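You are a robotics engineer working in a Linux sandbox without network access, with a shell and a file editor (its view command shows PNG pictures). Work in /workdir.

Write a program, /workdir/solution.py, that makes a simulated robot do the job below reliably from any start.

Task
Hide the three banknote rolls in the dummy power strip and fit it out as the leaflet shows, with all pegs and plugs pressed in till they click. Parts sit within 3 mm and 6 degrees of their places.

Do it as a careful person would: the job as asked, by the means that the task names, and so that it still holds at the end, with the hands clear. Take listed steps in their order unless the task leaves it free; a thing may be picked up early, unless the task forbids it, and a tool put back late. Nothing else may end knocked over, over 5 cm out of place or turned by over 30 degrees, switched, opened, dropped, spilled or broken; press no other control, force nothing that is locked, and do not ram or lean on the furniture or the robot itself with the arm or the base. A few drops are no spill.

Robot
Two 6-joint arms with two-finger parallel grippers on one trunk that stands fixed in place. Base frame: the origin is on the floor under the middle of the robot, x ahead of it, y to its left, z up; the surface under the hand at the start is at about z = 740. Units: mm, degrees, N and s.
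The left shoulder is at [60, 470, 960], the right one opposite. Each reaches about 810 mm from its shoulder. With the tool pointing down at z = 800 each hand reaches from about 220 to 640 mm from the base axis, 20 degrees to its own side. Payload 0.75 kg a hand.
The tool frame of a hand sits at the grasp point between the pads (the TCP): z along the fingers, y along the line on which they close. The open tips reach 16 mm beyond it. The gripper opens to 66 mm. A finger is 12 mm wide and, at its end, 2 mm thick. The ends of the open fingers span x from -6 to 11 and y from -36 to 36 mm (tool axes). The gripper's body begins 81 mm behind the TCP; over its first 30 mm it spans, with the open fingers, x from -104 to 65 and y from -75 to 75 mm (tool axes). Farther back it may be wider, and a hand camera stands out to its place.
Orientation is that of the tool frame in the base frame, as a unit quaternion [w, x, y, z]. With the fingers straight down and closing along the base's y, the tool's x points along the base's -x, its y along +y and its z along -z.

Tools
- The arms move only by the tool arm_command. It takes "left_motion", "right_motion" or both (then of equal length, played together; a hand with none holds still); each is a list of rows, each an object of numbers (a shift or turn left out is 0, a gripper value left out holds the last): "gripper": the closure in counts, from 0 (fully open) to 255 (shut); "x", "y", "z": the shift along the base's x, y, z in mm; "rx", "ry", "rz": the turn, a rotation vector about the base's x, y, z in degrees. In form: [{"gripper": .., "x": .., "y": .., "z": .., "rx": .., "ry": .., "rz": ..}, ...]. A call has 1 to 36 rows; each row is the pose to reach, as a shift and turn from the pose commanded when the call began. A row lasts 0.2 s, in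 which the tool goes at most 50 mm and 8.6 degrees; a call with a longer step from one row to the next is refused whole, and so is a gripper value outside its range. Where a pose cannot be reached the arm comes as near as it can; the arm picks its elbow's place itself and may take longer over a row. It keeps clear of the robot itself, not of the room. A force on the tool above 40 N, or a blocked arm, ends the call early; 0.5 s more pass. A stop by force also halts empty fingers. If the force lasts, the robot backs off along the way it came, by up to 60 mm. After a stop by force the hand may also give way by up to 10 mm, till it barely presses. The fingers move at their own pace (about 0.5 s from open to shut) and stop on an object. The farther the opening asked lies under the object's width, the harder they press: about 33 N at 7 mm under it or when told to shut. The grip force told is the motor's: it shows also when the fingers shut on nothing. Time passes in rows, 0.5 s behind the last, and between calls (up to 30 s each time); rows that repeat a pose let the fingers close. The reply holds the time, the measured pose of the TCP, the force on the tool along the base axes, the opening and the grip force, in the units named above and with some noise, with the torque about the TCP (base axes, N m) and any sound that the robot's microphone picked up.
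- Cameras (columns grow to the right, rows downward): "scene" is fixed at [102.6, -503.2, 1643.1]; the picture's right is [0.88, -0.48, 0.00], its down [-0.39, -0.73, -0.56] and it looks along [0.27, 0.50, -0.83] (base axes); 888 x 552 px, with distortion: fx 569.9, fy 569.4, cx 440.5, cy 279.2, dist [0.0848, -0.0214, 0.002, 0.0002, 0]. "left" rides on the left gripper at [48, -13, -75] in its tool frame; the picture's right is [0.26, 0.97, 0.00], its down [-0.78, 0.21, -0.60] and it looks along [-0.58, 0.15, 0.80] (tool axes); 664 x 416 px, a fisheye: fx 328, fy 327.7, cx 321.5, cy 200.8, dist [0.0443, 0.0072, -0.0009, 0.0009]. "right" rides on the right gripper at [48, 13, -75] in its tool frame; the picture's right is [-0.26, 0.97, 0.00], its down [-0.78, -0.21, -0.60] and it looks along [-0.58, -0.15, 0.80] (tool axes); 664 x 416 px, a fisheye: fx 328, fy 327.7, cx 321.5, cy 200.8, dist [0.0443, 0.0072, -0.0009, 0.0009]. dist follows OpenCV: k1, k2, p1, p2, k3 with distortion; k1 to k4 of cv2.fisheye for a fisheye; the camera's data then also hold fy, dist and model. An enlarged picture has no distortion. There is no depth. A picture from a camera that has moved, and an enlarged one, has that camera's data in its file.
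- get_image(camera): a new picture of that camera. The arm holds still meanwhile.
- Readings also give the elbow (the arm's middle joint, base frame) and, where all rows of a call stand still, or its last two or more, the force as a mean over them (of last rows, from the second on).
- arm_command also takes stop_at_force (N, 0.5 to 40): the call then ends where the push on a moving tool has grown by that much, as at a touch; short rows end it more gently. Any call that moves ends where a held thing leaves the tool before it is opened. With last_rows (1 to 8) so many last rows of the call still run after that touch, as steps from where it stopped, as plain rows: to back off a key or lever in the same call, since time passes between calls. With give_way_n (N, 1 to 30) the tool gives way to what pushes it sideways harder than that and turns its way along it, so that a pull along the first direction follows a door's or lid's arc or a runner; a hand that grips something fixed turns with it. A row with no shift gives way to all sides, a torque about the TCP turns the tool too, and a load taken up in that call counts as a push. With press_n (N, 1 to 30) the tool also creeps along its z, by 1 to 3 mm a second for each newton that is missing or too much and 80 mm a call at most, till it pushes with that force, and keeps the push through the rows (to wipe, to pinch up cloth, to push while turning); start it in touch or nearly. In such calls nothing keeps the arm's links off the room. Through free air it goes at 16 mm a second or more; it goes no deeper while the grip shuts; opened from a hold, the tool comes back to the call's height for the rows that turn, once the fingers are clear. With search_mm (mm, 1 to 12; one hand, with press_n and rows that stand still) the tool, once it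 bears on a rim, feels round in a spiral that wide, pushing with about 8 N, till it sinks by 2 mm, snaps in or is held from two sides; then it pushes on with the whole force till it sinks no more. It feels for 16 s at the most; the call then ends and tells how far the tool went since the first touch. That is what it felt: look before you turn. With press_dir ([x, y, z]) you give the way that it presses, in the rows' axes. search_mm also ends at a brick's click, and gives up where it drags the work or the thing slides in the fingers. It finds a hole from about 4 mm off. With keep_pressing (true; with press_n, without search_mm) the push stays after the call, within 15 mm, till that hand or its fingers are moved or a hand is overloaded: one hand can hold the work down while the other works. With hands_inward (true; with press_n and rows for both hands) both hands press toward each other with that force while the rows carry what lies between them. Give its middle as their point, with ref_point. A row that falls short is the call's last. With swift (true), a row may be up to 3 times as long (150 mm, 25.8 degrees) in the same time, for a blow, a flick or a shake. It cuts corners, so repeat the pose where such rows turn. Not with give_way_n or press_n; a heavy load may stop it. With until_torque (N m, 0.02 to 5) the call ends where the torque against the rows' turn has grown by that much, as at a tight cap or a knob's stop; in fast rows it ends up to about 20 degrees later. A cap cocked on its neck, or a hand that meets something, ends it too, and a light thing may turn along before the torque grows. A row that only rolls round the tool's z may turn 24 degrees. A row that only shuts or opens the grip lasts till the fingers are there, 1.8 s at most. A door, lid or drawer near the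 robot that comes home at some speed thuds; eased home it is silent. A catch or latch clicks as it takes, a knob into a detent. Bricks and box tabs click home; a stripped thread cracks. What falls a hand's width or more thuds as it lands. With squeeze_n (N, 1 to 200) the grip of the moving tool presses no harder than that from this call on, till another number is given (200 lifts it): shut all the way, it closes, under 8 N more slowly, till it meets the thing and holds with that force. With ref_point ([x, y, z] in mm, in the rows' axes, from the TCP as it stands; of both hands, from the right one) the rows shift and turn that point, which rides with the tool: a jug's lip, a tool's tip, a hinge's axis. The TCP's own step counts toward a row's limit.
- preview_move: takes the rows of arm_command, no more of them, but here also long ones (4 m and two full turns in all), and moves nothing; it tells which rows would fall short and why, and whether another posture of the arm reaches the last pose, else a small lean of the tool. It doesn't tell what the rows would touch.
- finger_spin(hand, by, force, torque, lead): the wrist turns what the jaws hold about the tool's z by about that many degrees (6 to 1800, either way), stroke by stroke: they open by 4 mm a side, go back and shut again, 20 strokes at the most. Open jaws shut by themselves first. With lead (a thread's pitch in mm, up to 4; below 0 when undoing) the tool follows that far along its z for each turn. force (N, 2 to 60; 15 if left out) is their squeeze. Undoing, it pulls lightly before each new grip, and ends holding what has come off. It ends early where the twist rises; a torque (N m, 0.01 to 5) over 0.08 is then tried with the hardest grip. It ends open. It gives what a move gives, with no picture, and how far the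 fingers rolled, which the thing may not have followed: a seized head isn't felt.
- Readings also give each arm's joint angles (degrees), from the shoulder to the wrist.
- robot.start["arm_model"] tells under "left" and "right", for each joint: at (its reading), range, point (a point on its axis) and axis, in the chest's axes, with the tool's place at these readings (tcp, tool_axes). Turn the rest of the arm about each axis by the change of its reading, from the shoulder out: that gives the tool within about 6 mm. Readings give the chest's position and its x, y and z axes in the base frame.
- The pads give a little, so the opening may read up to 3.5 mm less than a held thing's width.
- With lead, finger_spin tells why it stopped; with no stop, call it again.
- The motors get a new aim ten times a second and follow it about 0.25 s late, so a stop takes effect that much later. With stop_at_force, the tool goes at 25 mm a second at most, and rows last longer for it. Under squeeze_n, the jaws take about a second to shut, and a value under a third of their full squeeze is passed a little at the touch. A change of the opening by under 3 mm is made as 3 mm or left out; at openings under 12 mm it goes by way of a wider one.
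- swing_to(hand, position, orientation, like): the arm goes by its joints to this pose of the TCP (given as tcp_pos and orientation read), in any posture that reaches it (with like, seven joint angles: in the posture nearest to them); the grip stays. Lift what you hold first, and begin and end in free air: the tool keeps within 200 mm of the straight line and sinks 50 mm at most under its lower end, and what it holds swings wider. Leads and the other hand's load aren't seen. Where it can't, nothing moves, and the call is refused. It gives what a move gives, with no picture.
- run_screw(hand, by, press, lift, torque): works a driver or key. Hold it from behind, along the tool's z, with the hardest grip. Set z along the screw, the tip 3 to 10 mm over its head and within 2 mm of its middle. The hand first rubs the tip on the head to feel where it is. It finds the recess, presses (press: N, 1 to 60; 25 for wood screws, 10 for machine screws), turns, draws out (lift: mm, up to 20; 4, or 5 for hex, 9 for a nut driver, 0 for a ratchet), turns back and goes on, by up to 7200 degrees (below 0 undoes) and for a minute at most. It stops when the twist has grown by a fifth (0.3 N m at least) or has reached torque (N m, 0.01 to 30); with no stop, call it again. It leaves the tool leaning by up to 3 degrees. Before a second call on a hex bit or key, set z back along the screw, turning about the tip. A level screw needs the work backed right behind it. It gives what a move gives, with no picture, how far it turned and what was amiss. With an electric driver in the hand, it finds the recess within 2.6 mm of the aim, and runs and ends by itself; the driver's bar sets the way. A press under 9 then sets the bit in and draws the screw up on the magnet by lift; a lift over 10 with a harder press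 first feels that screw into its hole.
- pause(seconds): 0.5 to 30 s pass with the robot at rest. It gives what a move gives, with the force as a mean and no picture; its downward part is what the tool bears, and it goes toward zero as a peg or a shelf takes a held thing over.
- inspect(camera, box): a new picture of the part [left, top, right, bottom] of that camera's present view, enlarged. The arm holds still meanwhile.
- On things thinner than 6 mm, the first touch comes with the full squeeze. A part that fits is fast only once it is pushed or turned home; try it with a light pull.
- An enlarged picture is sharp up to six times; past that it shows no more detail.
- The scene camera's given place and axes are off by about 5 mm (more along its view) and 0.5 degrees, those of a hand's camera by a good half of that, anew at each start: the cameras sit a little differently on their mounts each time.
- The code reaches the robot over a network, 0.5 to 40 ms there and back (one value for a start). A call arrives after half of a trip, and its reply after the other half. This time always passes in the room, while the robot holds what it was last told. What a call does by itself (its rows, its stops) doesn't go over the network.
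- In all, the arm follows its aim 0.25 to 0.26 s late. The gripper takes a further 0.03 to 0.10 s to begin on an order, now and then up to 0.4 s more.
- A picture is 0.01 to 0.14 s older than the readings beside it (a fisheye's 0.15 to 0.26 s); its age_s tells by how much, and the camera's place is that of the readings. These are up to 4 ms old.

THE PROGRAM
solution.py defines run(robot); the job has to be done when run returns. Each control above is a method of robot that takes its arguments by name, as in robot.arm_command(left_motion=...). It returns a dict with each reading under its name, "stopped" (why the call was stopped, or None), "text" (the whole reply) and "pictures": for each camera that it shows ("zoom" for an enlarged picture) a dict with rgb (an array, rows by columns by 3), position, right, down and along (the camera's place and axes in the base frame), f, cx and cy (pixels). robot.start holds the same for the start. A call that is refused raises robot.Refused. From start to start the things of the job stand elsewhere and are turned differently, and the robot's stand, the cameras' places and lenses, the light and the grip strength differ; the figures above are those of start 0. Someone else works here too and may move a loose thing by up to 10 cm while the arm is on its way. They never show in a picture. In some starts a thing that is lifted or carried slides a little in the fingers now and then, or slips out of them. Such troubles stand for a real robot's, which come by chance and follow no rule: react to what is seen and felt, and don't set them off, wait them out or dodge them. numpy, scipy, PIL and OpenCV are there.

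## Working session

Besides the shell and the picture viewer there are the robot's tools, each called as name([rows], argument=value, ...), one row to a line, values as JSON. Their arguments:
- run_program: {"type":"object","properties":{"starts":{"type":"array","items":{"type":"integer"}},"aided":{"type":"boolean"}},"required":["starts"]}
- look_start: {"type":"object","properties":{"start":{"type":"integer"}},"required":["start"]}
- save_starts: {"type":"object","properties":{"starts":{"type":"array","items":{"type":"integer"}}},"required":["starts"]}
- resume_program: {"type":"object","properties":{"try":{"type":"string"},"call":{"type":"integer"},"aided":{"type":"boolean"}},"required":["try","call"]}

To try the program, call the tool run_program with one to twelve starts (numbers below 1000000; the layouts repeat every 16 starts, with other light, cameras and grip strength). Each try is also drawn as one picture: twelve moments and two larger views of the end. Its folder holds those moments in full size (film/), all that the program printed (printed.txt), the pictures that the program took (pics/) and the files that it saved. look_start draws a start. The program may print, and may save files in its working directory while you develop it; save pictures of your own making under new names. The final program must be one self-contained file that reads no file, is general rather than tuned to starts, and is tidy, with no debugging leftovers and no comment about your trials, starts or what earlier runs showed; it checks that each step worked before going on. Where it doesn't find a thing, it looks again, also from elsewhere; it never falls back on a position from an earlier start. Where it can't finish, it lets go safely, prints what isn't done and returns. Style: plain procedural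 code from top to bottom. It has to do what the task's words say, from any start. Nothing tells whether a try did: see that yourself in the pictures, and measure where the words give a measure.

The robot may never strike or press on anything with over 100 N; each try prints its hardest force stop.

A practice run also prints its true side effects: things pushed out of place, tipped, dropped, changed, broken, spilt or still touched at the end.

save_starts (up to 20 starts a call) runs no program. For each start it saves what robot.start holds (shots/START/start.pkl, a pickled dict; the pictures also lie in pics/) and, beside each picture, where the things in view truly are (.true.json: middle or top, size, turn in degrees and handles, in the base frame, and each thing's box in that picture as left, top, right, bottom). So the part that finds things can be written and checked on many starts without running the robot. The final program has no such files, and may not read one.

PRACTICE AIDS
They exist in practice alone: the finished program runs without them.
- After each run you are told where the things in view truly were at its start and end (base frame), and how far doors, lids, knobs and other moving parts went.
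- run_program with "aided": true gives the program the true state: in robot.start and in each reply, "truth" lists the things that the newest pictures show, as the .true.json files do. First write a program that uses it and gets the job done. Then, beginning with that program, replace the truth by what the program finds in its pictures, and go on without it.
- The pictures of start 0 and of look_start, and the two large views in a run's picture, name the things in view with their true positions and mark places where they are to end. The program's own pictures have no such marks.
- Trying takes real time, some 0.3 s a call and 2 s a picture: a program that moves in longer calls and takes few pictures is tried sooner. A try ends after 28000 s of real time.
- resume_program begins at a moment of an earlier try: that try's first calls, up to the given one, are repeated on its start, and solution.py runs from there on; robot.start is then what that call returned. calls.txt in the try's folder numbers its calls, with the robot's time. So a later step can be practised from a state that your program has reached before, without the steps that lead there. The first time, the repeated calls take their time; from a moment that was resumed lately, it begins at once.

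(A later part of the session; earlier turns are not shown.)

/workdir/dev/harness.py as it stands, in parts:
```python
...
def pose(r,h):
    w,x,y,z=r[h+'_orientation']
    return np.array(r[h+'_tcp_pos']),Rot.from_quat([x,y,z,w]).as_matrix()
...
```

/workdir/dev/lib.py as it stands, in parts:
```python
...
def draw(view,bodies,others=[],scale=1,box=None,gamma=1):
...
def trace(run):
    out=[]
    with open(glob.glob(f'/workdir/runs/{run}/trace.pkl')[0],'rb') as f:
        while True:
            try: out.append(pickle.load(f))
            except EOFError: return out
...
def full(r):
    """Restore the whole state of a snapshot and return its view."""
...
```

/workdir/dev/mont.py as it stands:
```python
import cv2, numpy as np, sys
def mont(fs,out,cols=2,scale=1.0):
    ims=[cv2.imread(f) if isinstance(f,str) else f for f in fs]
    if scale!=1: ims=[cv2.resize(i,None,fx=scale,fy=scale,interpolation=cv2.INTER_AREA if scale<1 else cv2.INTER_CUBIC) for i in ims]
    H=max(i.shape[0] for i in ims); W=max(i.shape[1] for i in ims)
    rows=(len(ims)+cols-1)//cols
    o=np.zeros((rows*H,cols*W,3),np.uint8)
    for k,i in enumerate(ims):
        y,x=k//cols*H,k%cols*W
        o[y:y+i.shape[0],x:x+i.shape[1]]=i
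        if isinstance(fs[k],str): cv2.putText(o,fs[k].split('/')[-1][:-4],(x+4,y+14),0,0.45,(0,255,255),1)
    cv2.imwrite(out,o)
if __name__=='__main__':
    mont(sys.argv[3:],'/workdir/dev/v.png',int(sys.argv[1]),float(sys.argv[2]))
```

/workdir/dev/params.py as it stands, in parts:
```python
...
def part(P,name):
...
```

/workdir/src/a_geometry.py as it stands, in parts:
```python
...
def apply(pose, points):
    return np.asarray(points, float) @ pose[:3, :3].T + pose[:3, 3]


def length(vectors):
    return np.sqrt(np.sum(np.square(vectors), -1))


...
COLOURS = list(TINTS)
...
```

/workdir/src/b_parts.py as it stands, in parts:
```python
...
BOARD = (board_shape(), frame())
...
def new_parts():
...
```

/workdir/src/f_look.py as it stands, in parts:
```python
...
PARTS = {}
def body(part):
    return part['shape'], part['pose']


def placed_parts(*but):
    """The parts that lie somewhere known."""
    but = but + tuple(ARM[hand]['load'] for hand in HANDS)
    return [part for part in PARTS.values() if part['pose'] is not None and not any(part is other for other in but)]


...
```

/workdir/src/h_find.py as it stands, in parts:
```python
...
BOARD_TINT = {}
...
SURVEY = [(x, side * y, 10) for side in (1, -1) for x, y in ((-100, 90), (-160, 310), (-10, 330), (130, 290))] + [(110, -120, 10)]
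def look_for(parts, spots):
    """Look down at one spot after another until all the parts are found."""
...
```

run_program(starts=[8,9,10,11,12,13,14,15], aided=true)

```text
start 8: the program ran to its end; ended at 159 s after 56 calls; force stops 0; side effects: none; picture: runs/023_start8/film.png
truly, at the start (base frame, mm): blue banknote roll middle [568.0, 295.0, 759.0], turned 0.0 degrees; blue banknote roll middle [508.0, 295.0, 759.0], turned 0.0 degrees; blue banknote roll middle [448.0, 295.0, 759.0], turned 0.0 degrees; socket deck middle [435.0, 50.0, 756.0], turned -90.0 degrees; switch insert middle [332.0, 439.0, 762.0], turned -112.0 degrees; red socket insert middle [412.0, 376.0, 760.0], turned 113.0 degrees; yellow socket insert middle [679.0, 359.0, 752.0], turned -27.0 degrees; green socket insert middle [402.0, 454.0, 760.0], turned 60.0 degrees; blue socket insert middle [542.0, 446.0, 760.0], turned 154.0 degrees; face frame middle [345.0, 80.0, 754.0], turned -93.0 degrees; locking peg middle [367.0, -119.0, 757.0], turned 161.0 degrees; locking peg middle [317.0, -275.0, 757.0], turned 101.0 degrees; phone charger middle [570.0, -312.0, 761.0], turned -86.0 degrees; mains adaptor middle [433.0, -347.0, 764.0], turned -43.0 degrees; night light middle [529.0, -209.0, 768.0], turned 119.0 degrees; mosquito repeller middle [427.0, -163.0, 768.0], turned -40.0 degrees
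truly, at the end (base frame, mm): blue banknote roll middle [568.0, 295.0, 759.0], turned 0.0 degrees; blue banknote roll middle [508.0, 295.0, 759.0], turned 0.0 degrees; blue banknote roll middle [448.0, 295.0, 759.0], turned 0.0 degrees; socket deck middle [435.0, 50.0, 756.0], turned -90.0 degrees; switch insert middle [332.0, 439.0, 762.0], turned -112.0 degrees; red socket insert middle [412.0, 376.0, 760.0], turned 113.0 degrees; yellow socket insert middle [679.0, 359.0, 752.0], turned -27.0 degrees; green socket insert middle [402.0, 454.0, 760.0], turned 60.0 degrees; blue socket insert middle [542.0, 446.0, 760.0], turned 154.0 degrees; face frame middle [345.0, 80.0, 754.0], turned -93.0 degrees; locking peg middle [367.0, -119.0, 757.0], turned 161.0 degrees; locking peg middle [317.0, -275.0, 757.0], turned 101.0 degrees; phone charger middle [570.0, -312.0, 761.0], turned -86.0 degrees; mains adaptor middle [433.0, -347.0, 764.0], turned -43.0 degrees; night light middle [529.0, -209.0, 768.0], turned 119.0 degrees; mosquito repeller middle [427.0, -163.0, 768.0], turned -40.0 degrees

start 9: the program ran to its end; ended at 162 s after 60 calls; force stops 0; side effects: none; picture: runs/023_start9/film.png
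truly, at the start (base frame, mm): blue banknote roll middle [618.0, 345.0, 759.0], turned 0.0 degrees; blue banknote roll middle [558.0, 345.0, 759.0], turned 0.0 degrees; blue banknote roll middle [498.0, 345.0, 759.0], turned 0.0 degrees; socket deck middle [485.0, 100.0, 756.0], turned -90.0 degrees; switch insert middle [394.0, 374.0, 762.0], turned 6.0 degrees; red socket insert middle [538.0, 480.0, 760.0], turned 60.0 degrees; yellow socket insert middle [762.0, 402.0, 752.0], turned -134.0 degrees; green socket insert middle [384.0, 474.0, 760.0], turned 3.0 degrees; blue socket insert middle [416.0, 308.0, 760.0], turned 88.0 degrees; face frame middle [393.0, 100.0, 754.0], turned -90.0 degrees; locking peg middle [452.0, -300.0, 757.0], turned 160.0 degrees; locking peg middle [518.0, -251.0, 757.0], turned 81.0 degrees; phone charger middle [689.0, -214.0, 753.0], turned -10.0 degrees; mains adaptor middle [632.0, -280.0, 764.0], turned 54.0 degrees; night light middle [598.0, -93.0, 769.0], turned -175.0 degrees; mosquito repeller middle [348.0, -263.0, 768.0], turned 175.0 degrees
truly, at the end (base frame, mm): blue banknote roll middle [618.0, 345.0, 759.0], turned 0.0 degrees; blue banknote roll middle [558.0, 345.0, 759.0], turned 0.0 degrees; blue banknote roll middle [498.0, 345.0, 759.0], turned 0.0 degrees; socket deck middle [485.0, 100.0, 756.0], turned -90.0 degrees; switch insert middle [394.0, 374.0, 762.0], turned 6.0 degrees; red socket insert middle [538.0, 480.0, 760.0], turned 60.0 degrees; yellow socket insert middle [762.0, 402.0, 752.0], turned -134.0 degrees; green socket insert middle [384.0, 474.0, 760.0], turned 3.0 degrees; blue socket insert middle [416.0, 308.0, 760.0], turned 88.0 degrees; face frame middle [393.0, 100.0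, 754.0], turned -90.0 degrees; locking peg middle [452.0, -300.0, 757.0], turned 160.0 degrees; locking peg middle [518.0, -251.0, 757.0], turned 81.0 degrees; phone charger middle [689.0, -214.0, 753.0], turned -10.0 degrees; mains adaptor middle [632.0, -280.0, 764.0], turned 54.0 degrees; night light middle [598.0, -93.0, 769.0], turned -175.0 degrees; mosquito repeller middle [348.0, -263.0, 768.0], turned 175.0 degrees

start 10: the program ran to its end; ended at 171 s after 62 calls; force stops 0; side effects: none; picture: runs/023_start10/film.png
truly, at the start (base frame, mm): blue banknote roll middle [618.0, 245.0, 759.0], turned 0.0 degrees; blue banknote roll middle [558.0, 245.0, 759.0], turned 0.0 degrees; blue banknote roll middle [498.0, 245.0, 759.0], turned 0.0 degrees; socket deck middle [485.0, 0.0, 756.0], turned -90.0 degrees; switch insert middle [363.0, 236.0, 762.0], turned 46.0 degrees; red socket insert middle [461.0, 404.0, 760.0], turned -141.0 degrees; yellow socket insert middle [649.0, 324.0, 760.0], turned 165.0 degrees; green socket insert middle [435.0, 325.0, 760.0], turned 25.0 degrees; blue socket insert middle [446.0, 257.0, 760.0], turned 108.0 degrees; face frame middle [393.0, 0.0, 754.0], turned -90.0 degrees; locking peg middle [434.0, -261.0, 757.0], turned 26.0 degrees; locking peg middle [353.0, -289.0, 757.0], turned 28.0 degrees; phone charger middle [645.0, -320.0, 761.0], turned 4.0 degrees; mains adaptor middle [460.0, -214.0, 764.0], turned -4.0 degrees; night light middle [686.0, -100.0, 760.0], turned 138.0 degrees; mosquito repeller middle [481.0, -352.0, 768.0], turned 74.0 degrees
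truly, at the end (base frame, mm): blue banknote roll middle [618.0, 245.0, 759.0], turned 0.0 degrees; blue banknote roll middle [558.0, 245.0, 759.0], turned 0.0 degrees; blue banknote roll middle [498.0, 245.0, 759.0], turned 0.0 degrees; socket deck middle [485.0, 0.0, 756.0], turned -90.0 degrees; switch insert middle [363.0, 236.0, 762.0], turned 46.0 degrees; red socket insert middle [461.0, 404.0, 760.0], turned -141.0 degrees; yellow socket insert middle [649.0, 324.0, 760.0], turned 165.0 degrees; green socket insert middle [435.0, 325.0, 760.0], turned 25.0 degrees; blue socket insert middle [446.0, 257.0, 760.0], turned 108.0 degrees; face frame middle [393.0, 0.0, 754.0], turned -90.0 degrees; locking peg middle [434.0, -261.0, 757.0], turned 26.0 degrees; locking peg middle [353.0, -289.0, 757.0], turned 28.0 degrees; phone charger middle [645.0, -320.0, 761.0], turned 4.0 degrees; mains adaptor middle [460.0, -214.0, 764.0], turned -4.0 degrees; night light middle [686.0, -100.0, 760.0], turned 138.0 degrees; mosquito repeller middle [481.0, -352.0, 768.0], turned 74.0 degrees

start 11: the program ran to its end; ended at 143 s after 58 calls; force stops 0; side effects: none; picture: runs/023_start11/film.png
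truly, at the start (base frame, mm): blue banknote roll middle [568.0, 295.0, 759.0], turned 0.0 degrees; blue banknote roll middle [508.0, 295.0, 759.0], turned 0.0 degrees; blue banknote roll middle [448.0, 295.0, 759.0], turned 0.0 degrees; socket deck middle [435.0, 50.0, 756.0], turned -90.0 degrees; switch insert middle [390.0, 252.0, 762.0], turned 21.0 degrees; red socket insert middle [395.0, 357.0, 760.0], turned 79.0 degrees; yellow socket insert middle [683.0, 355.0, 752.0], turned 116.0 degrees; green socket insert middle [302.0, 386.0, 760.0], turned -96.0 degrees; blue socket insert middle [476.0, 442.0, 760.0], turned -46.0 degrees; face frame middle [343.0, 50.0, 754.0], turned -90.0 degrees; locking peg middle [436.0, -353.0, 757.0], turned 131.0 degrees; locking peg middle [326.0, -304.0, 757.0], turned -162.0 degrees; phone charger middle [514.0, -293.0, 761.0], turned 26.0 degrees; mains adaptor middle [463.0, -190.0, 782.0], turned -90.0 degrees; night light middle [590.0, -160.0, 768.0], turned -12.0 degrees; mosquito repeller middle [409.0, -303.0, 768.0], turned -148.0 degrees
truly, at the end (base frame, mm): blue banknote roll middle [568.0, 295.0, 759.0], turned 0.0 degrees; blue banknote roll middle [508.0, 295.0, 759.0], turned 0.0 degrees; blue banknote roll middle [448.0, 295.0, 759.0], turned 0.0 degrees; socket deck middle [435.0, 50.0, 756.0], turned -90.0 degrees; switch insert middle [390.0, 252.0, 762.0], turned 21.0 degrees; red socket insert middle [395.0, 357.0, 760.0], turned 79.0 degrees; yellow socket insert middle [683.0, 355.0, 752.0], turned 116.0 degrees; green socket insert middle [302.0, 386.0, 760.0], turned -96.0 degrees; blue socket insert middle [476.0, 442.0, 760.0], turned -46.0 degrees; face frame middle [343.0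, 50.0, 754.0], turned -90.0 degrees; locking peg middle [436.0, -353.0, 757.0], turned 131.0 degrees; locking peg middle [326.0, -304.0, 757.0], turned -162.0 degrees; phone charger middle [514.0, -293.0, 761.0], turned 26.0 degrees; mains adaptor middle [463.0, -190.0, 782.0], turned -90.0 degrees; night light middle [590.0, -160.0, 768.0], turned -12.0 degrees; mosquito repeller middle [409.0, -303.0, 768.0], turned -148.0 degrees

start 12: the program ran to its end; ended at 119 s after 52 calls; force stops 0; side effects: none; picture: runs/023_start12/film.png
truly, at the start (base frame, mm): blue banknote roll middle [518.0, 245.0, 759.0], turned 0.0 degrees; blue banknote roll middle [458.0, 245.0, 759.0], turned 0.0 degrees; blue banknote roll middle [398.0, 245.0, 759.0], turned 0.0 degrees; socket deck middle [385.0, 0.0, 756.0], turned -90.0 degrees; switch insert middle [281.0, 413.0, 762.0], turned -138.0 degrees; red socket insert middle [349.0, 319.0, 760.0], turned -57.0 degrees; yellow socket insert middle [520.0, 332.0, 760.0], turned 82.0 degrees; green socket insert middle [553.0, 405.0, 760.0], turned -80.0 degrees; blue socket insert middle [443.0, 360.0, 760.0], turned -90.0 degrees; face frame middle [293.0, 0.0, 754.0], turned -90.0 degrees; locking peg middle [350.0, -356.0, 757.0], turned 124.0 degrees; locking peg middle [381.0, -324.0, 757.0], turned 14.0 degrees; phone charger middle [483.0, -387.0, 761.0], turned 162.0 degrees; mains adaptor middle [417.0, -401.0, 764.0], turned -111.0 degrees; night light middle [605.0, -237.0, 760.0], turned 4.0 degrees; mosquito repeller middle [430.0, -279.0, 768.0], turned 173.0 degrees
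truly, at the end (base frame, mm): blue banknote roll middle [518.0, 245.0, 759.0], turned 0.0 degrees; blue banknote roll middle [458.0, 245.0, 759.0], turned 0.0 degrees; blue banknote roll middle [398.0, 245.0, 759.0], turned 0.0 degrees; socket deck middle [385.0, 0.0, 756.0], turned -90.0 degrees; switch insert middle [281.0, 413.0, 762.0], turned -138.0 degrees; red socket insert middle [349.0, 319.0, 760.0], turned -57.0 degrees; yellow socket insert middle [520.0, 332.0, 760.0], turned 82.0 degrees; green socket insert middle [553.0, 405.0, 760.0], turned -80.0 degrees; blue socket insert middle [443.0, 360.0, 760.0], turned -90.0 degrees; face frame middle [293.0, 0.0, 754.0], turned -90.0 degrees; locking peg middle [350.0, -356.0, 757.0], turned 124.0 degrees; locking peg middle [381.0, -324.0, 757.0], turned 14.0 degrees; phone charger middle [483.0, -387.0, 761.0], turned 162.0 degrees; mains adaptor middle [417.0, -401.0, 764.0], turned -111.0 degrees; mosquito repeller middle [430.0, -279.0, 768.0], turned 173.0 degrees; usb lamp middle [308.0, -365.0, 778.0], turned -90.0 degrees

start 13: the program ran to its end; ended at 156 s after 59 calls; force stops 0; side effects: none; picture: runs/023_start13/film.png
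truly, at the start (base frame, mm): blue banknote roll middle [568.0, 245.0, 759.0], turned 0.0 degrees; blue banknote roll middle [508.0, 245.0, 759.0], turned 0.0 degrees; blue banknote roll middle [448.0, 245.0, 759.0], turned 0.0 degrees; socket deck middle [435.0, 0.0, 756.0], turned -90.0 degrees; switch insert middle [325.0, 240.0, 762.0], turned 172.0 degrees; red socket insert middle [391.0, 340.0, 760.0], turned -93.0 degrees; yellow socket insert middle [627.0, 312.0, 757.0], turned 173.0 degrees; green socket insert middle [304.0, 371.0, 760.0], turned 24.0 degrees; blue socket insert middle [541.0, 394.0, 760.0], turned -131.0 degrees; face frame middle [343.0, 0.0, 754.0], turned -90.0 degrees; locking peg middle [377.0, -313.0, 757.0], turned 57.0 degrees; locking peg middle [271.0, -327.0, 762.0], turned 173.0 degrees; phone charger middle [684.0, -335.0, 753.0], turned 145.0 degrees; mains adaptor middle [498.0, -393.0, 764.0], turned -64.0 degrees; night light middle [525.0, -279.0, 768.0], turned 176.0 degrees; mosquito repeller middle [438.0, -201.0, 768.0], turned -88.0 degrees
truly, at the end (base frame, mm): blue banknote roll middle [568.0, 245.0, 759.0], turned 0.0 degrees; blue banknote roll middle [508.0, 245.0, 759.0], turned 0.0 degrees; blue banknote roll middle [448.0, 245.0, 759.0], turned 0.0 degrees; socket deck middle [435.0, 0.0, 756.0], turned -90.0 degrees; switch insert middle [325.0, 240.0, 762.0], turned 172.0 degrees; red socket insert middle [391.0, 340.0, 760.0], turned -93.0 degrees; yellow socket insert middle [627.0, 312.0, 757.0], turned 173.0 degrees; green socket insert middle [304.0, 371.0, 760.0], turned 24.0 degrees; blue socket insert middle [541.0, 394.0, 760.0], turned -131.0 degrees; face frame middle [343.0,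 0.0, 754.0], turned -90.0 degrees; locking peg middle [377.0, -313.0, 757.0], turned 57.0 degrees; locking peg middle [271.0, -327.0, 762.0], turned 173.0 degrees; phone charger middle [684.0, -335.0, 753.0], turned 145.0 degrees; mains adaptor middle [498.0, -393.0, 764.0], turned -64.0 degrees; night light middle [525.0, -279.0, 768.0], turned 176.0 degrees; mosquito repeller middle [438.0, -201.0, 768.0], turned -88.0 degrees

start 14: the program ran to its end; ended at 165 s after 60 calls; force stops 0; side effects: none; picture: runs/023_start14/film.png
truly, at the start (base frame, mm): blue banknote roll middle [618.0, 245.0, 759.0], turned 0.0 degrees; blue banknote roll middle [558.0, 245.0, 759.0], turned 0.0 degrees; blue banknote roll middle [498.0, 245.0, 759.0], turned 0.0 degrees; socket deck middle [485.0, 0.0, 756.0], turned -90.0 degrees; switch insert middle [381.0, 231.0, 762.0], turned 52.0 degrees; red socket insert middle [478.0, 319.0, 760.0], turned 12.0 degrees; yellow socket insert middle [614.0, 349.0, 760.0], turned -160.0 degrees; green socket insert middle [355.0, 333.0, 760.0], turned -149.0 degrees; blue socket insert middle [542.0, 406.0, 760.0], turned 109.0 degrees; face frame middle [393.0, 0.0, 754.0], turned -90.0 degrees; locking peg middle [451.0, -197.0, 757.0], turned -167.0 degrees; locking peg middle [338.0, -121.0, 751.0], turned 142.0 degrees; phone charger middle [575.0, -308.0, 761.0], turned 161.0 degrees; mains adaptor middle [639.0, -391.0, 764.0], turned -117.0 degrees; night light middle [701.0, -274.0, 761.0], turned 42.0 degrees; mosquito repeller middle [505.0, -376.0, 768.0], turned -17.0 degrees
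truly, at the end (base frame, mm): blue banknote roll middle [618.0, 245.0, 759.0], turned 0.0 degrees; blue banknote roll middle [558.0, 245.0, 759.0], turned 0.0 degrees; blue banknote roll middle [498.0, 245.0, 759.0], turned 0.0 degrees; socket deck middle [485.0, 0.0, 756.0], turned -90.0 degrees; switch insert middle [381.0, 231.0, 762.0], turned 52.0 degrees; red socket insert middle [478.0, 319.0, 760.0], turned 12.0 degrees; yellow socket insert middle [614.0, 349.0, 760.0], turned -160.0 degrees; green socket insert middle [355.0, 333.0, 760.0], turned -149.0 degrees; blue socket insert middle [542.0, 406.0, 760.0], turned 109.0 degrees; face frame middle [393.0, 0.0, 754.0], turned -90.0 degrees; locking peg middle [451.0, -197.0, 757.0], turned -167.0 degrees; locking peg middle [338.0, -121.0, 751.0], turned 142.0 degrees; phone charger middle [575.0, -308.0, 761.0], turned 161.0 degrees; mains adaptor middle [639.0, -391.0, 764.0], turned -117.0 degrees; night light middle [701.0, -274.0, 761.0], turned 42.0 degrees; mosquito repeller middle [505.0, -376.0, 768.0], turned -17.0 degrees

start 15: the program ran to its end; ended at 141 s after 53 calls; force stops 0; side effects: none; picture: runs/023_start15/film.png
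truly, at the start (base frame, mm): blue banknote roll middle [568.0, 295.0, 759.0], turned 0.0 degrees; blue banknote roll middle [508.0, 295.0, 759.0], turned 0.0 degrees; blue banknote roll middle [448.0, 295.0, 759.0], turned 0.0 degrees; socket deck middle [435.0, 50.0, 756.0], turned -90.0 degrees; switch insert middle [380.0, 277.0, 762.0], turned -173.0 degrees; red socket insert middle [435.0, 386.0, 760.0], turned 79.0 degrees; yellow socket insert middle [752.0, 360.0, 752.0], turned -90.0 degrees; green socket insert middle [326.0, 368.0, 760.0], turned -144.0 degrees; blue socket insert middle [559.0, 418.0, 760.0], turned -58.0 degrees; face frame middle [343.0, 50.0, 754.0], turned -90.0 degrees; locking peg middle [545.0, -332.0, 757.0], turned 123.0 degrees; locking peg middle [392.0, -199.0, 757.0], turned -171.0 degrees; phone charger middle [595.0, -286.0, 761.0], turned 146.0 degrees; mains adaptor middle [466.0, -338.0, 764.0], turned 106.0 degrees; night light middle [521.0, -151.0, 769.0], turned -97.0 degrees; mosquito repeller middle [309.0, -318.0, 768.0], turned -169.0 degrees
truly, at the end (base frame, mm): blue banknote roll middle [568.0, 295.0, 759.0], turned 0.0 degrees; blue banknote roll middle [508.0, 295.0, 759.0], turned 0.0 degrees; blue banknote roll middle [448.0, 295.0, 759.0], turned 0.0 degrees; socket deck middle [435.0, 50.0, 756.0], turned -90.0 degrees; switch insert middle [380.0, 277.0, 762.0], turned -173.0 degrees; red socket insert middle [435.0, 386.0, 760.0], turned 79.0 degrees; yellow socket insert middle [752.0, 360.0, 752.0], turned -90.0 degrees; green socket insert middle [326.0, 368.0, 760.0], turned -144.0 degrees; blue socket insert middle [559.0, 418.0, 760.0], turned -58.0 degrees; face frame middle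 [343.0, 50.0, 754.0], turned -90.0 degrees; locking peg middle [545.0, -332.0, 757.0], turned 123.0 degrees; locking peg middle [392.0, -199.0, 757.0], turned -171.0 degrees; phone charger middle [595.0, -286.0, 761.0], turned 146.0 degrees; mains adaptor middle [466.0, -338.0, 764.0], turned 106.0 degrees; night light middle [521.0, -151.0, 769.0], turned -97.0 degrees; mosquito repeller middle [309.0, -318.0, 768.0], turned -169.0 degrees
```

```bash
cd /workdir/dev; cat det.py | head -40; for k in 0 1 2 3 4 5 6 7; do echo -n "$k: "; tail -n +5 ../runs/022_start$k/log.txt | awk '{ if ($0 ~ /None/) printf "[%s %s NONE] ", $1,$2; else { match($0,/float64\(([-0-9.]+)\)/,a); if (a[1]<0.8) printf "[%s %s %.2f] ", $1,$2,a[1] } }'; echo; done; tail -n 8 ../runs/022_start0/log.txt
```

```text
from label import *
NAME={'switch':'switch insert','left peg':'locking peg','right peg':'locking peg','charger':'phone charger','adaptor':'mains adaptor','repeller':'mosquito repeller','stick':'stick','night light':'night light',**{c+' socket':c+' socket insert' for c in('red','yellow','green','blue')}}
Lb=pickle.load(open('labels.pkl','rb'))
def perr(part,P,Q):
    return min(((length(apply(P,part['middle'])-apply(Q@S,part['middle'])),distance(P,Q@S)[1]) for S in part['twins']),key=lambda a:a[1])
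ORDER=['deck','frame','roll 1','roll 2','roll 3','stick','yellow socket','green socket','blue socket','repeller','night light','switch','red socket','adaptor','left peg','right peg','charger']
if __name__=='__main__':
  ims=[]
  for run in [r for r in RUNS if len(sys.argv)<2 or r.split('start')[1] in sys.argv[1].split(',')]:
    R=trace(run); V=[dict(unpack(R[i]),camera='scene') for i in (1,2,3)]; PARTS.clear(); PARTS.update(new_parts()); BOARD_TINT.clear(); t=time.time(); o=[]
    for v in V: colour_gains(v)
    for n in ORDER:
        p=PARTS[n]; r=search(p,V)
        if is_found(r,.3): p['pose']=r['pose']
        es=[perr(p,r['pose'],x['pose']) for x in Lb if x['run']==run and x['name']==NAME.get(n)] if r else []
        e=min(es) if es else (0,0)
        if r is None: o.append(n+':NONE')
        elif r['quality']<.65 or e[0]>5 or e[1]>12: o.append('%s q%.2f s%.1f e%.0f/%.0f'%(n,r['quality'],r['seen'],*e))
    print(run[4:],'%.0fs'%(time.time()-t),'; '.join(o),flush=True)
    ims+=[draw(v,[body(p) for p in placed_parts()],[BOARD]) for v in V[:2]]
  mont(ims[:6],'v.png',2,.85)
0: [stick (np.float64(0.6361280109266678), 0.64] [blue socket 0.79] [adaptor (np.float64(0.7933633027911902), 0.79] [right peg 0.52] [=== #54 0.00] 
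1: [stick (np.float64(0.5321610158775207), 0.53] [repeller (np.float64(0.7766927408839925), 0.78] [left peg 0.79] [right peg 0.70] [=== #53 0.00] 
2: [stick (np.float64(0.6692962470119144), 0.67] [repeller (np.float64(0.7786017138983009), 0.78] [night light 0.78] [left peg 0.72] [right peg 0.68] [=== #58 0.00] 
3: [stick (np.float64(0.7825104767849377), 0.78] [repeller (np.float64(0.79436968770693), 0.79] [night light 0.76] [red socket 0.80] [switch (np.float64(0.7963386962731778), 0.80] [left peg 0.77] [right peg 0.79] [charger (np.float64(0.7678589317457654), 0.77] [=== #59 0.00] 
4: [repeller (np.float64(0.789791444536876), 0.79] [adaptor (np.float64(0.6729699162723672), 0.67] [left peg 0.63] [right peg 0.65] [charger (np.float64(0.4488705425586606), 0.45] [=== #60 0.00] 
5: [stick (np.float64(0.7426356079614054), 0.74] [green socket 0.18] [repeller None NONE] [left peg 0.79] [=== #57 0.00] 
6: [stick (np.float64(0.6854518006764414), 0.69] [repeller None NONE] [red socket 0.65] [adaptor (np.float64(0.759673983469747), 0.76] [left peg 0.62] [right peg 0.41] [=== #53 0.00] 
7: [green socket 0.71] [repeller (np.float64(0.7970069742530426), 0.80] [adaptor (np.float64(0.72632840735923), 0.73] [left peg 0.70] [right peg 0.77] [=== #57 0.00] 
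night light (np.float64(0.8904741155958398), np.float64(0.930022042478737), ([  30.7 , -240.01,   20.12])) 9.39
red socket (np.float64(0.8955168703776188), np.float64(0.545579453455524), ([-110.15,  360.39,    0.05])) 9.98
adaptor (np.float64(0.7933633027911902), np.float64(0.5184394112894216), ([-294.21,  200.03,   13.1 ])) 10.82
switch (np.float64(0.9673862937016087), np.float64(0.37417560265819727), ([-146.2 ,  285.19,   -0.1 ])) 11.85
left peg (np.float64(0.8343281157736251), np.float64(0.9974858436048114), ([ -69.42, -192.56,    8.86])) 12.59
right peg (np.float64(0.5151123581162256), np.float64(0.5849843001065941), ([-202.64,   70.67,    8.93])) 15.14
charger (np.float64(0.8674049248738397), np.float64(0.9596708171087152), ([  66.96, -305.19,   12.88])) 16.14
=== #54 end clock 129.8 cpu 18.22
```

```bash
cd /workdir/dev; export OMP_NUM_THREADS=1 OPENBLAS_NUM_THREADS=1; cat > sv.py <<'EOF'
from lib import *
NAME={'switch':'switch insert','left peg':'locking peg','right peg':'locking peg','charger':'phone charger','adaptor':'mains adaptor','repeller':'mosquito repeller','stick':'usb lamp','night light':'night light','deck':'socket deck','frame':'face frame',**{c+' socket':c+' socket insert' for c in('red','yellow','green','blue')},**{'roll %d'%k:'blue banknote roll' for k in (1,2,3)}}
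ORIGIN={0:(478,0),12:(478,0),2:(478,100),9:(578,100),13:(528,0),**{k:(578,0) for k in (3,4,10,14)},**{k:(528,50) for k in (1,5,6,7,8,11,15)}}
def things(r):
    T=r['truth']; return [] if T is None else T['things'] if isinstance(T,dict) else T
def runof(k): return sorted(glob.glob('/workdir/runs/02[23]_start%d'%k))[-1].split('/')[-1]
def truths(R,k):
    out={}
    for r in R:
        for t in things(r):
            c=np.array(t['centre'])-(*ORIGIN[k%16],748); L=out.setdefault(t['name'],[])
            if all(length(c-x[0])>8 for x in L): L.append((c,t['tilt'],t['yaw']))
    return out
def err(part,pose,TT):
    pts=part['points']; c=apply(pose,(pts.max(0)+pts.min(0))/2)
    if NAME[part['name']] not in TT: return 999,0,0
    t=min(TT[NAME[part['name']]],key=lambda x:length(x[0]-c)); tilt=np.degrees(np.arccos(np.clip(pose[2,2],-1,1)))
    return length(t[0]-c), (0 if 'roll' in part['name'] else abs(tilt-t[1])), t[0]
def fresh():
    PARTS.clear(); PARTS.update(new_parts()); BOARD_TINT.clear()
def views_of(R,tag):
    V=[]
    for r in R:
        if r.get('name')==tag:
            V.append(full(r))
    for p in PARTS.values(): p.update(pose=None,last=None,seated=False)
    return V
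if __name__=='__main__':
  for k in map(int,sys.argv[1].split(',')):
    R=trace(runof(k)); fresh(); V=views_of(R,'at survey'); TT=truths(R,k); t=time.time()
    it=iter(V); globals()['look_at']=lambda *a,**kw: next(it,None)
    survey()
    o=[]
    for n,p in PARTS.items():
        if p['pose'] is None: o.append('%s MISSING at %s'%(n,[x[0] for x in TT.get(NAME[n],[])])); continue
        e=err(p,p['pose'],TT)
        if e[0]>5 or e[1]>10: o.append('%s e%.0f/%.0f at %s true %s'%(n,e[0],e[1],p['pose'][:3,3].round(),e[2]))
    print(k,len(V),'%.0fs'%(time.time()-t),'; '.join(o).replace('array',''),flush=True)
    if len(sys.argv)>2: mont([draw(v,[body(p) for p in placed_parts()],[BOARD],gamma=.75) for v in V],'v.png',3,.67)
EOF
cat >> ../src/h_find.py <<'EOF'


def survey():
    """Find all parts, those of plain colours last, so that the others can't be taken for them."""
    plain = [COLOURS.index(colour) for colour in ('black', 'white')]
    look_for(sorted(PARTS.values(), key=lambda part: (bool(part['sites']), part['colours'][0] in plain, -part['radius'])), SURVEY)
EOF
(python sv.py 0,1,2,3,4,5,6,7 > a.txt 2>&1 &) ; python sv.py 8,9,10,11,12,13,14,15 > b.txt 2>&1; sleep 15; cat a.txt b.txt
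```

```text
Traceback (most recent call last):
  File "/workdir/src/e_arms.py", line 118, in call
    reply = getattr(ROBOT['api'], control)(**arguments)
                    ~~~~~^^^^^^^
KeyError: 'api'

During handling of the above exception, another exception occurred:

Traceback (most recent call last):
  File "/workdir/dev/sv.py", line 32, in <module>
    survey()
    ~~~~~~^^
  File "/workdir/src/h_find.py", line 232, in survey
    look_for(sorted(PARTS.values(), key=lambda part: (bool(part['sites']), part['colours'][0] in plain, -part['radius'])), SURVEY)
    ~~~~~~~~^^^^^^^^^^^^^^^^^^^^^^^^^^^^^^^^^^^^^^^^^^^^^^^^^^^^^^^^^^^^^^^^^^^^^^^^^^^^^^^^^^^^^^^^^^^^^^^^^^^^^^^^^^^^^^^^^^^^^^
  File "/workdir/src/h_find.py", line 186, in look_for
    view = look_at(np.array(spot, float), 150)
  File "/workdir/src/h_find.py", line 167, in look_at
    clear_for(hand, pose)
    ~~~~~~~~~^^^^^^^^^^^^
  File "/workdir/src/h_find.py", line 176, in clear_for
    park(other(hand))
    ~~~~^^^^^^^^^^^^^
  File "/workdir/src/g_space.py", line 128, in park
    travel(hand, tool_pose(hand, HOME))
    ~~~~~~^^^^^^^^^^^^^^^^^^^^^^^^^^^^^
  File "/workdir/src/g_space.py", line 120, in travel
    follow({hand: route(hand, goal)}, **options)
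    ~~~~~~^^^^^^^^^^^^^^^^^^^^^^^^^^^^^^^^^^^^^^
  File "/workdir/src/e_arms.py", line 197, in follow
    stopped = command({hand: [forward(hand, np.array([np.interp(share * spans[hand][-1], spans[hand], column)
  File "/workdir/src/e_arms.py", line 169, in command
    stopped = call('arm_command', **options)['stopped']
              ~~~~^^^^^^^^^^^^^^^^^^^^^^^^^^
  File "/workdir/src/e_arms.py", line 119, in call
    except ROBOT['api'].Refused as refusal:
           ~~~~~^^^^^^^
KeyError: 'api'
Traceback (most recent call last):
  File "/workdir/src/e_arms.py", line 118, in call
    reply = getattr(ROBOT['api'], control)(**arguments)
                    ~~~~~^^^^^^^
KeyError: 'api'

During handling of the above exception, another exception occurred:

Traceback (most recent call last):
  File "/workdir/dev/sv.py", line 32, in <module>
    survey()
    ~~~~~~^^
  File "/workdir/src/h_find.py", line 232, in survey
    look_for(sorted(PARTS.values(), key=lambda part: (bool(part['sites']), part['colours'][0] in plain, -part['radius'])), SURVEY)
    ~~~~~~~~^^^^^^^^^^^^^^^^^^^^^^^^^^^^^^^^^^^^^^^^^^^^^^^^^^^^^^^^^^^^^^^^^^^^^^^^^^^^^^^^^^^^^^^^^^^^^^^^^^^^^^^^^^^^^^^^^^^^^^
  File "/workdir/src/h_find.py", line 186, in look_for
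    view = look_at(np.array(spot, float), 150)
  File "/workdir/src/h_find.py", line 167, in look_at
    clear_for(hand, pose)
    ~~~~~~~~~^^^^^^^^^^^^
  File "/workdir/src/h_find.py", line 176, in clear_for
    park(other(hand))
    ~~~~^^^^^^^^^^^^^
  File "/workdir/src/g_space.py", line 128, in park
    travel(hand, tool_pose(hand, HOME))
    ~~~~~~^^^^^^^^^^^^^^^^^^^^^^^^^^^^^
  File "/workdir/src/g_space.py", line 120, in travel
    follow({hand: route(hand, goal)}, **options)
    ~~~~~~^^^^^^^^^^^^^^^^^^^^^^^^^^^^^^^^^^^^^^
  File "/workdir/src/e_arms.py", line 197, in follow
    stopped = command({hand: [forward(hand, np.array([np.interp(share * spans[hand][-1], spans[hand], column)
  File "/workdir/src/e_arms.py", line 169, in command
    stopped = call('arm_command', **options)['stopped']
              ~~~~^^^^^^^^^^^^^^^^^^^^^^^^^^
  File "/workdir/src/e_arms.py", line 119, in call
    except ROBOT['api'].Refused as refusal:
           ~~~~~^^^^^^^
KeyError: 'api'
```

```bash
cd /workdir/dev; export OMP_NUM_THREADS=1 OPENBLAS_NUM_THREADS=1; sed -i "s/globals()\['look_at'\]=/lib.look_at=/; s/^from lib import \*/from lib import *\nimport lib\nlib.say=lib.snapshot=lambda *a,**k:None/" sv.py; cat > par.sh <<'EOF'
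#!/bin/bash
export OMP_NUM_THREADS=1 OPENBLAS_NUM_THREADS=1; cd /workdir/dev
python $1 0,1,2,3,4,5,6,7 $2 > a.txt 2>&1 & python $1 8,9,10,11,12,13,14,15 $2 > b.txt 2>&1; wait; cat a.txt b.txt | tail -60 | cut -c1-${W:-400}
EOF
chmod +x par.sh; ./par.sh sv.py
```

```text
0 9 55s yellow socket e7/4 at [102. 359.  -8.] true [ 99. 360.   9.]; green socket MISSING at [([-214.,  324.,   12.])]; adaptor e513/0 at [-294.  200.   13.] true [-227. -323.   16.]; stick e5/0 at [-170. -370.   13.] true [-170. -365.   30.]
1 9 71s green socket MISSING at [([-204.,  331.,   12.])]; blue socket e7/175 at [-134.  325.   17.] true [-133.  325.   12.]; left peg e2/12 at [-172. -278.    9.] true [-183. -283.    9.]; right peg e5/0 at [-172. -278.   14.] true [-183. -283.    9.]; stick MISSING at [([-170., -365.,   30.])]
2 9 62s right peg e18/91 at [-149. -191.   10.] true [-158. -200.    9.]; stick MISSING at []
3 9 54s yellow socket e9/2 at [ 97. 346.  -5.] true [ 96. 339.  10.]; stick e999/0 at [-170. -365.   13.] true 0
4 9 67s switch e663/169 at [ -85. -423.   20.] true [-149.  235.   14.]; yellow socket e7/1 at [ 85. 323.  -4.] true [ 80. 322.  12.]; adaptor e644/90 at [-147.  235.   48.] true [ -90. -406.   16.]; stick e999/0 at [-170. -365.   13.] true 0
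5 9 74s switch e693/180 at [  75. -370.   28.] true [-140.  289.   14.]; green socket MISSING at [([-219.,  388.,   12.])]; adaptor e666/6 at [331. 259.  12.] true [  82. -373.   16.]; repeller MISSING at [([-224., -312.,   20.])]; stick e999/0 at [-170. -365.   13.] true 0
6 9 74s red socket MISSING at [([-200.,  314.,   12.])]; left peg e6/11 at [  80. -380.    1.] true [  68. -373.    7.]; right peg e340/0 at [-194.   42.    4.] true [-229. -294.    9.]; repeller MISSING at [([-227., -371.,   20.])]; stick MISSING at [([-170., -365.,   30.])]
7 9 72s green socket e3/180 at [-220.  225.   23.] true [-219.  223.   12.]; adaptor e16/0 at [-255. -346.   21.] true [-232. -360.   16.]
8 9 79s switch MISSING at [([-196.,  389.,   14.])]; right peg e553/9 at [-190.  372.   10.] true [-161. -169.    9.]
9 9 63s right peg e415/0 at [-291.   -7.    1.] true [ -60. -351.    9.]; adaptor e403/0 at [-299. -202.    8.] true [  54. -380.   16.]; repeller e12/0 at [-245. -363.   12.] true [-230. -363.   20.]; stick e999/0 at [-171. -365.   13.] true 0
10 9 57s right peg e3/12 at [-138. -271.    9.] true [-144. -261.    9.]; repeller e7/1 at [ -96. -353.   16.] true [ -97. -352.   20.]; stick e999/0 at [-170. -365.   13.] true 0
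11 9 73s frame e5/2 at [-189.    3.   -1.] true [-185.    0.    6.]; right peg MISSING at [([ -92., -403.,    9.]), ([-202., -354.,    9.])]; stick e999/0 at [-170. -365.   13.] true 0
12 9 69s switch e824/169 at [ -67. -401.   26.] true [-197.  413.   14.]; left peg e278/11 at [ 146. -189.   31.] true [ -97. -324.    9.]; right peg MISSING at [([-128., -356.,    9.]), ([ -97., -324.,    9.])]; adaptor e629/0 at [-294.  198.   13.] true [ -61. -401.   16.]
13 9 67s yellow socket e7/1 at [ 99. 318.  -5.] true [ 99. 312.   9.]; green socket e6/1 at [-228.  376.    0.] true [-224.  371.   12.]; right peg e15/90 at [-247. -323.    9.] true [-257. -327.   14.]; stick e999/0 at [-170. -365.   13.] true 0
14 9 66s right peg MISSING at [([-127., -197.,    9.]), ([-240., -121.,    3.])]
15 9 66s switch MISSING at [([-148.,  227.,   14.])]; green socket MISSING at [([-202.,  318.,   12.])]; repeller MISSING at [([-219., -368.,   20.])]; stick e999/0 at [-170. -365.   13.] true 0
```

```bash
cd /workdir/dev; export OMP_NUM_THREADS=1 OPENBLAS_NUM_THREADS=1; python sv.py 5 v
```

```text
5 9 75s switch e696/169 at [  76. -371.   26.] true [-140.  289.   14.]; green socket MISSING at [([-219.,  388.,   12.])]; adaptor e666/6 at [331. 259.  12.] true [  82. -373.   16.]; repeller MISSING at [([-224., -312.,   20.])]; stick e999/0 at [-170. -365.   13.] true 0
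```

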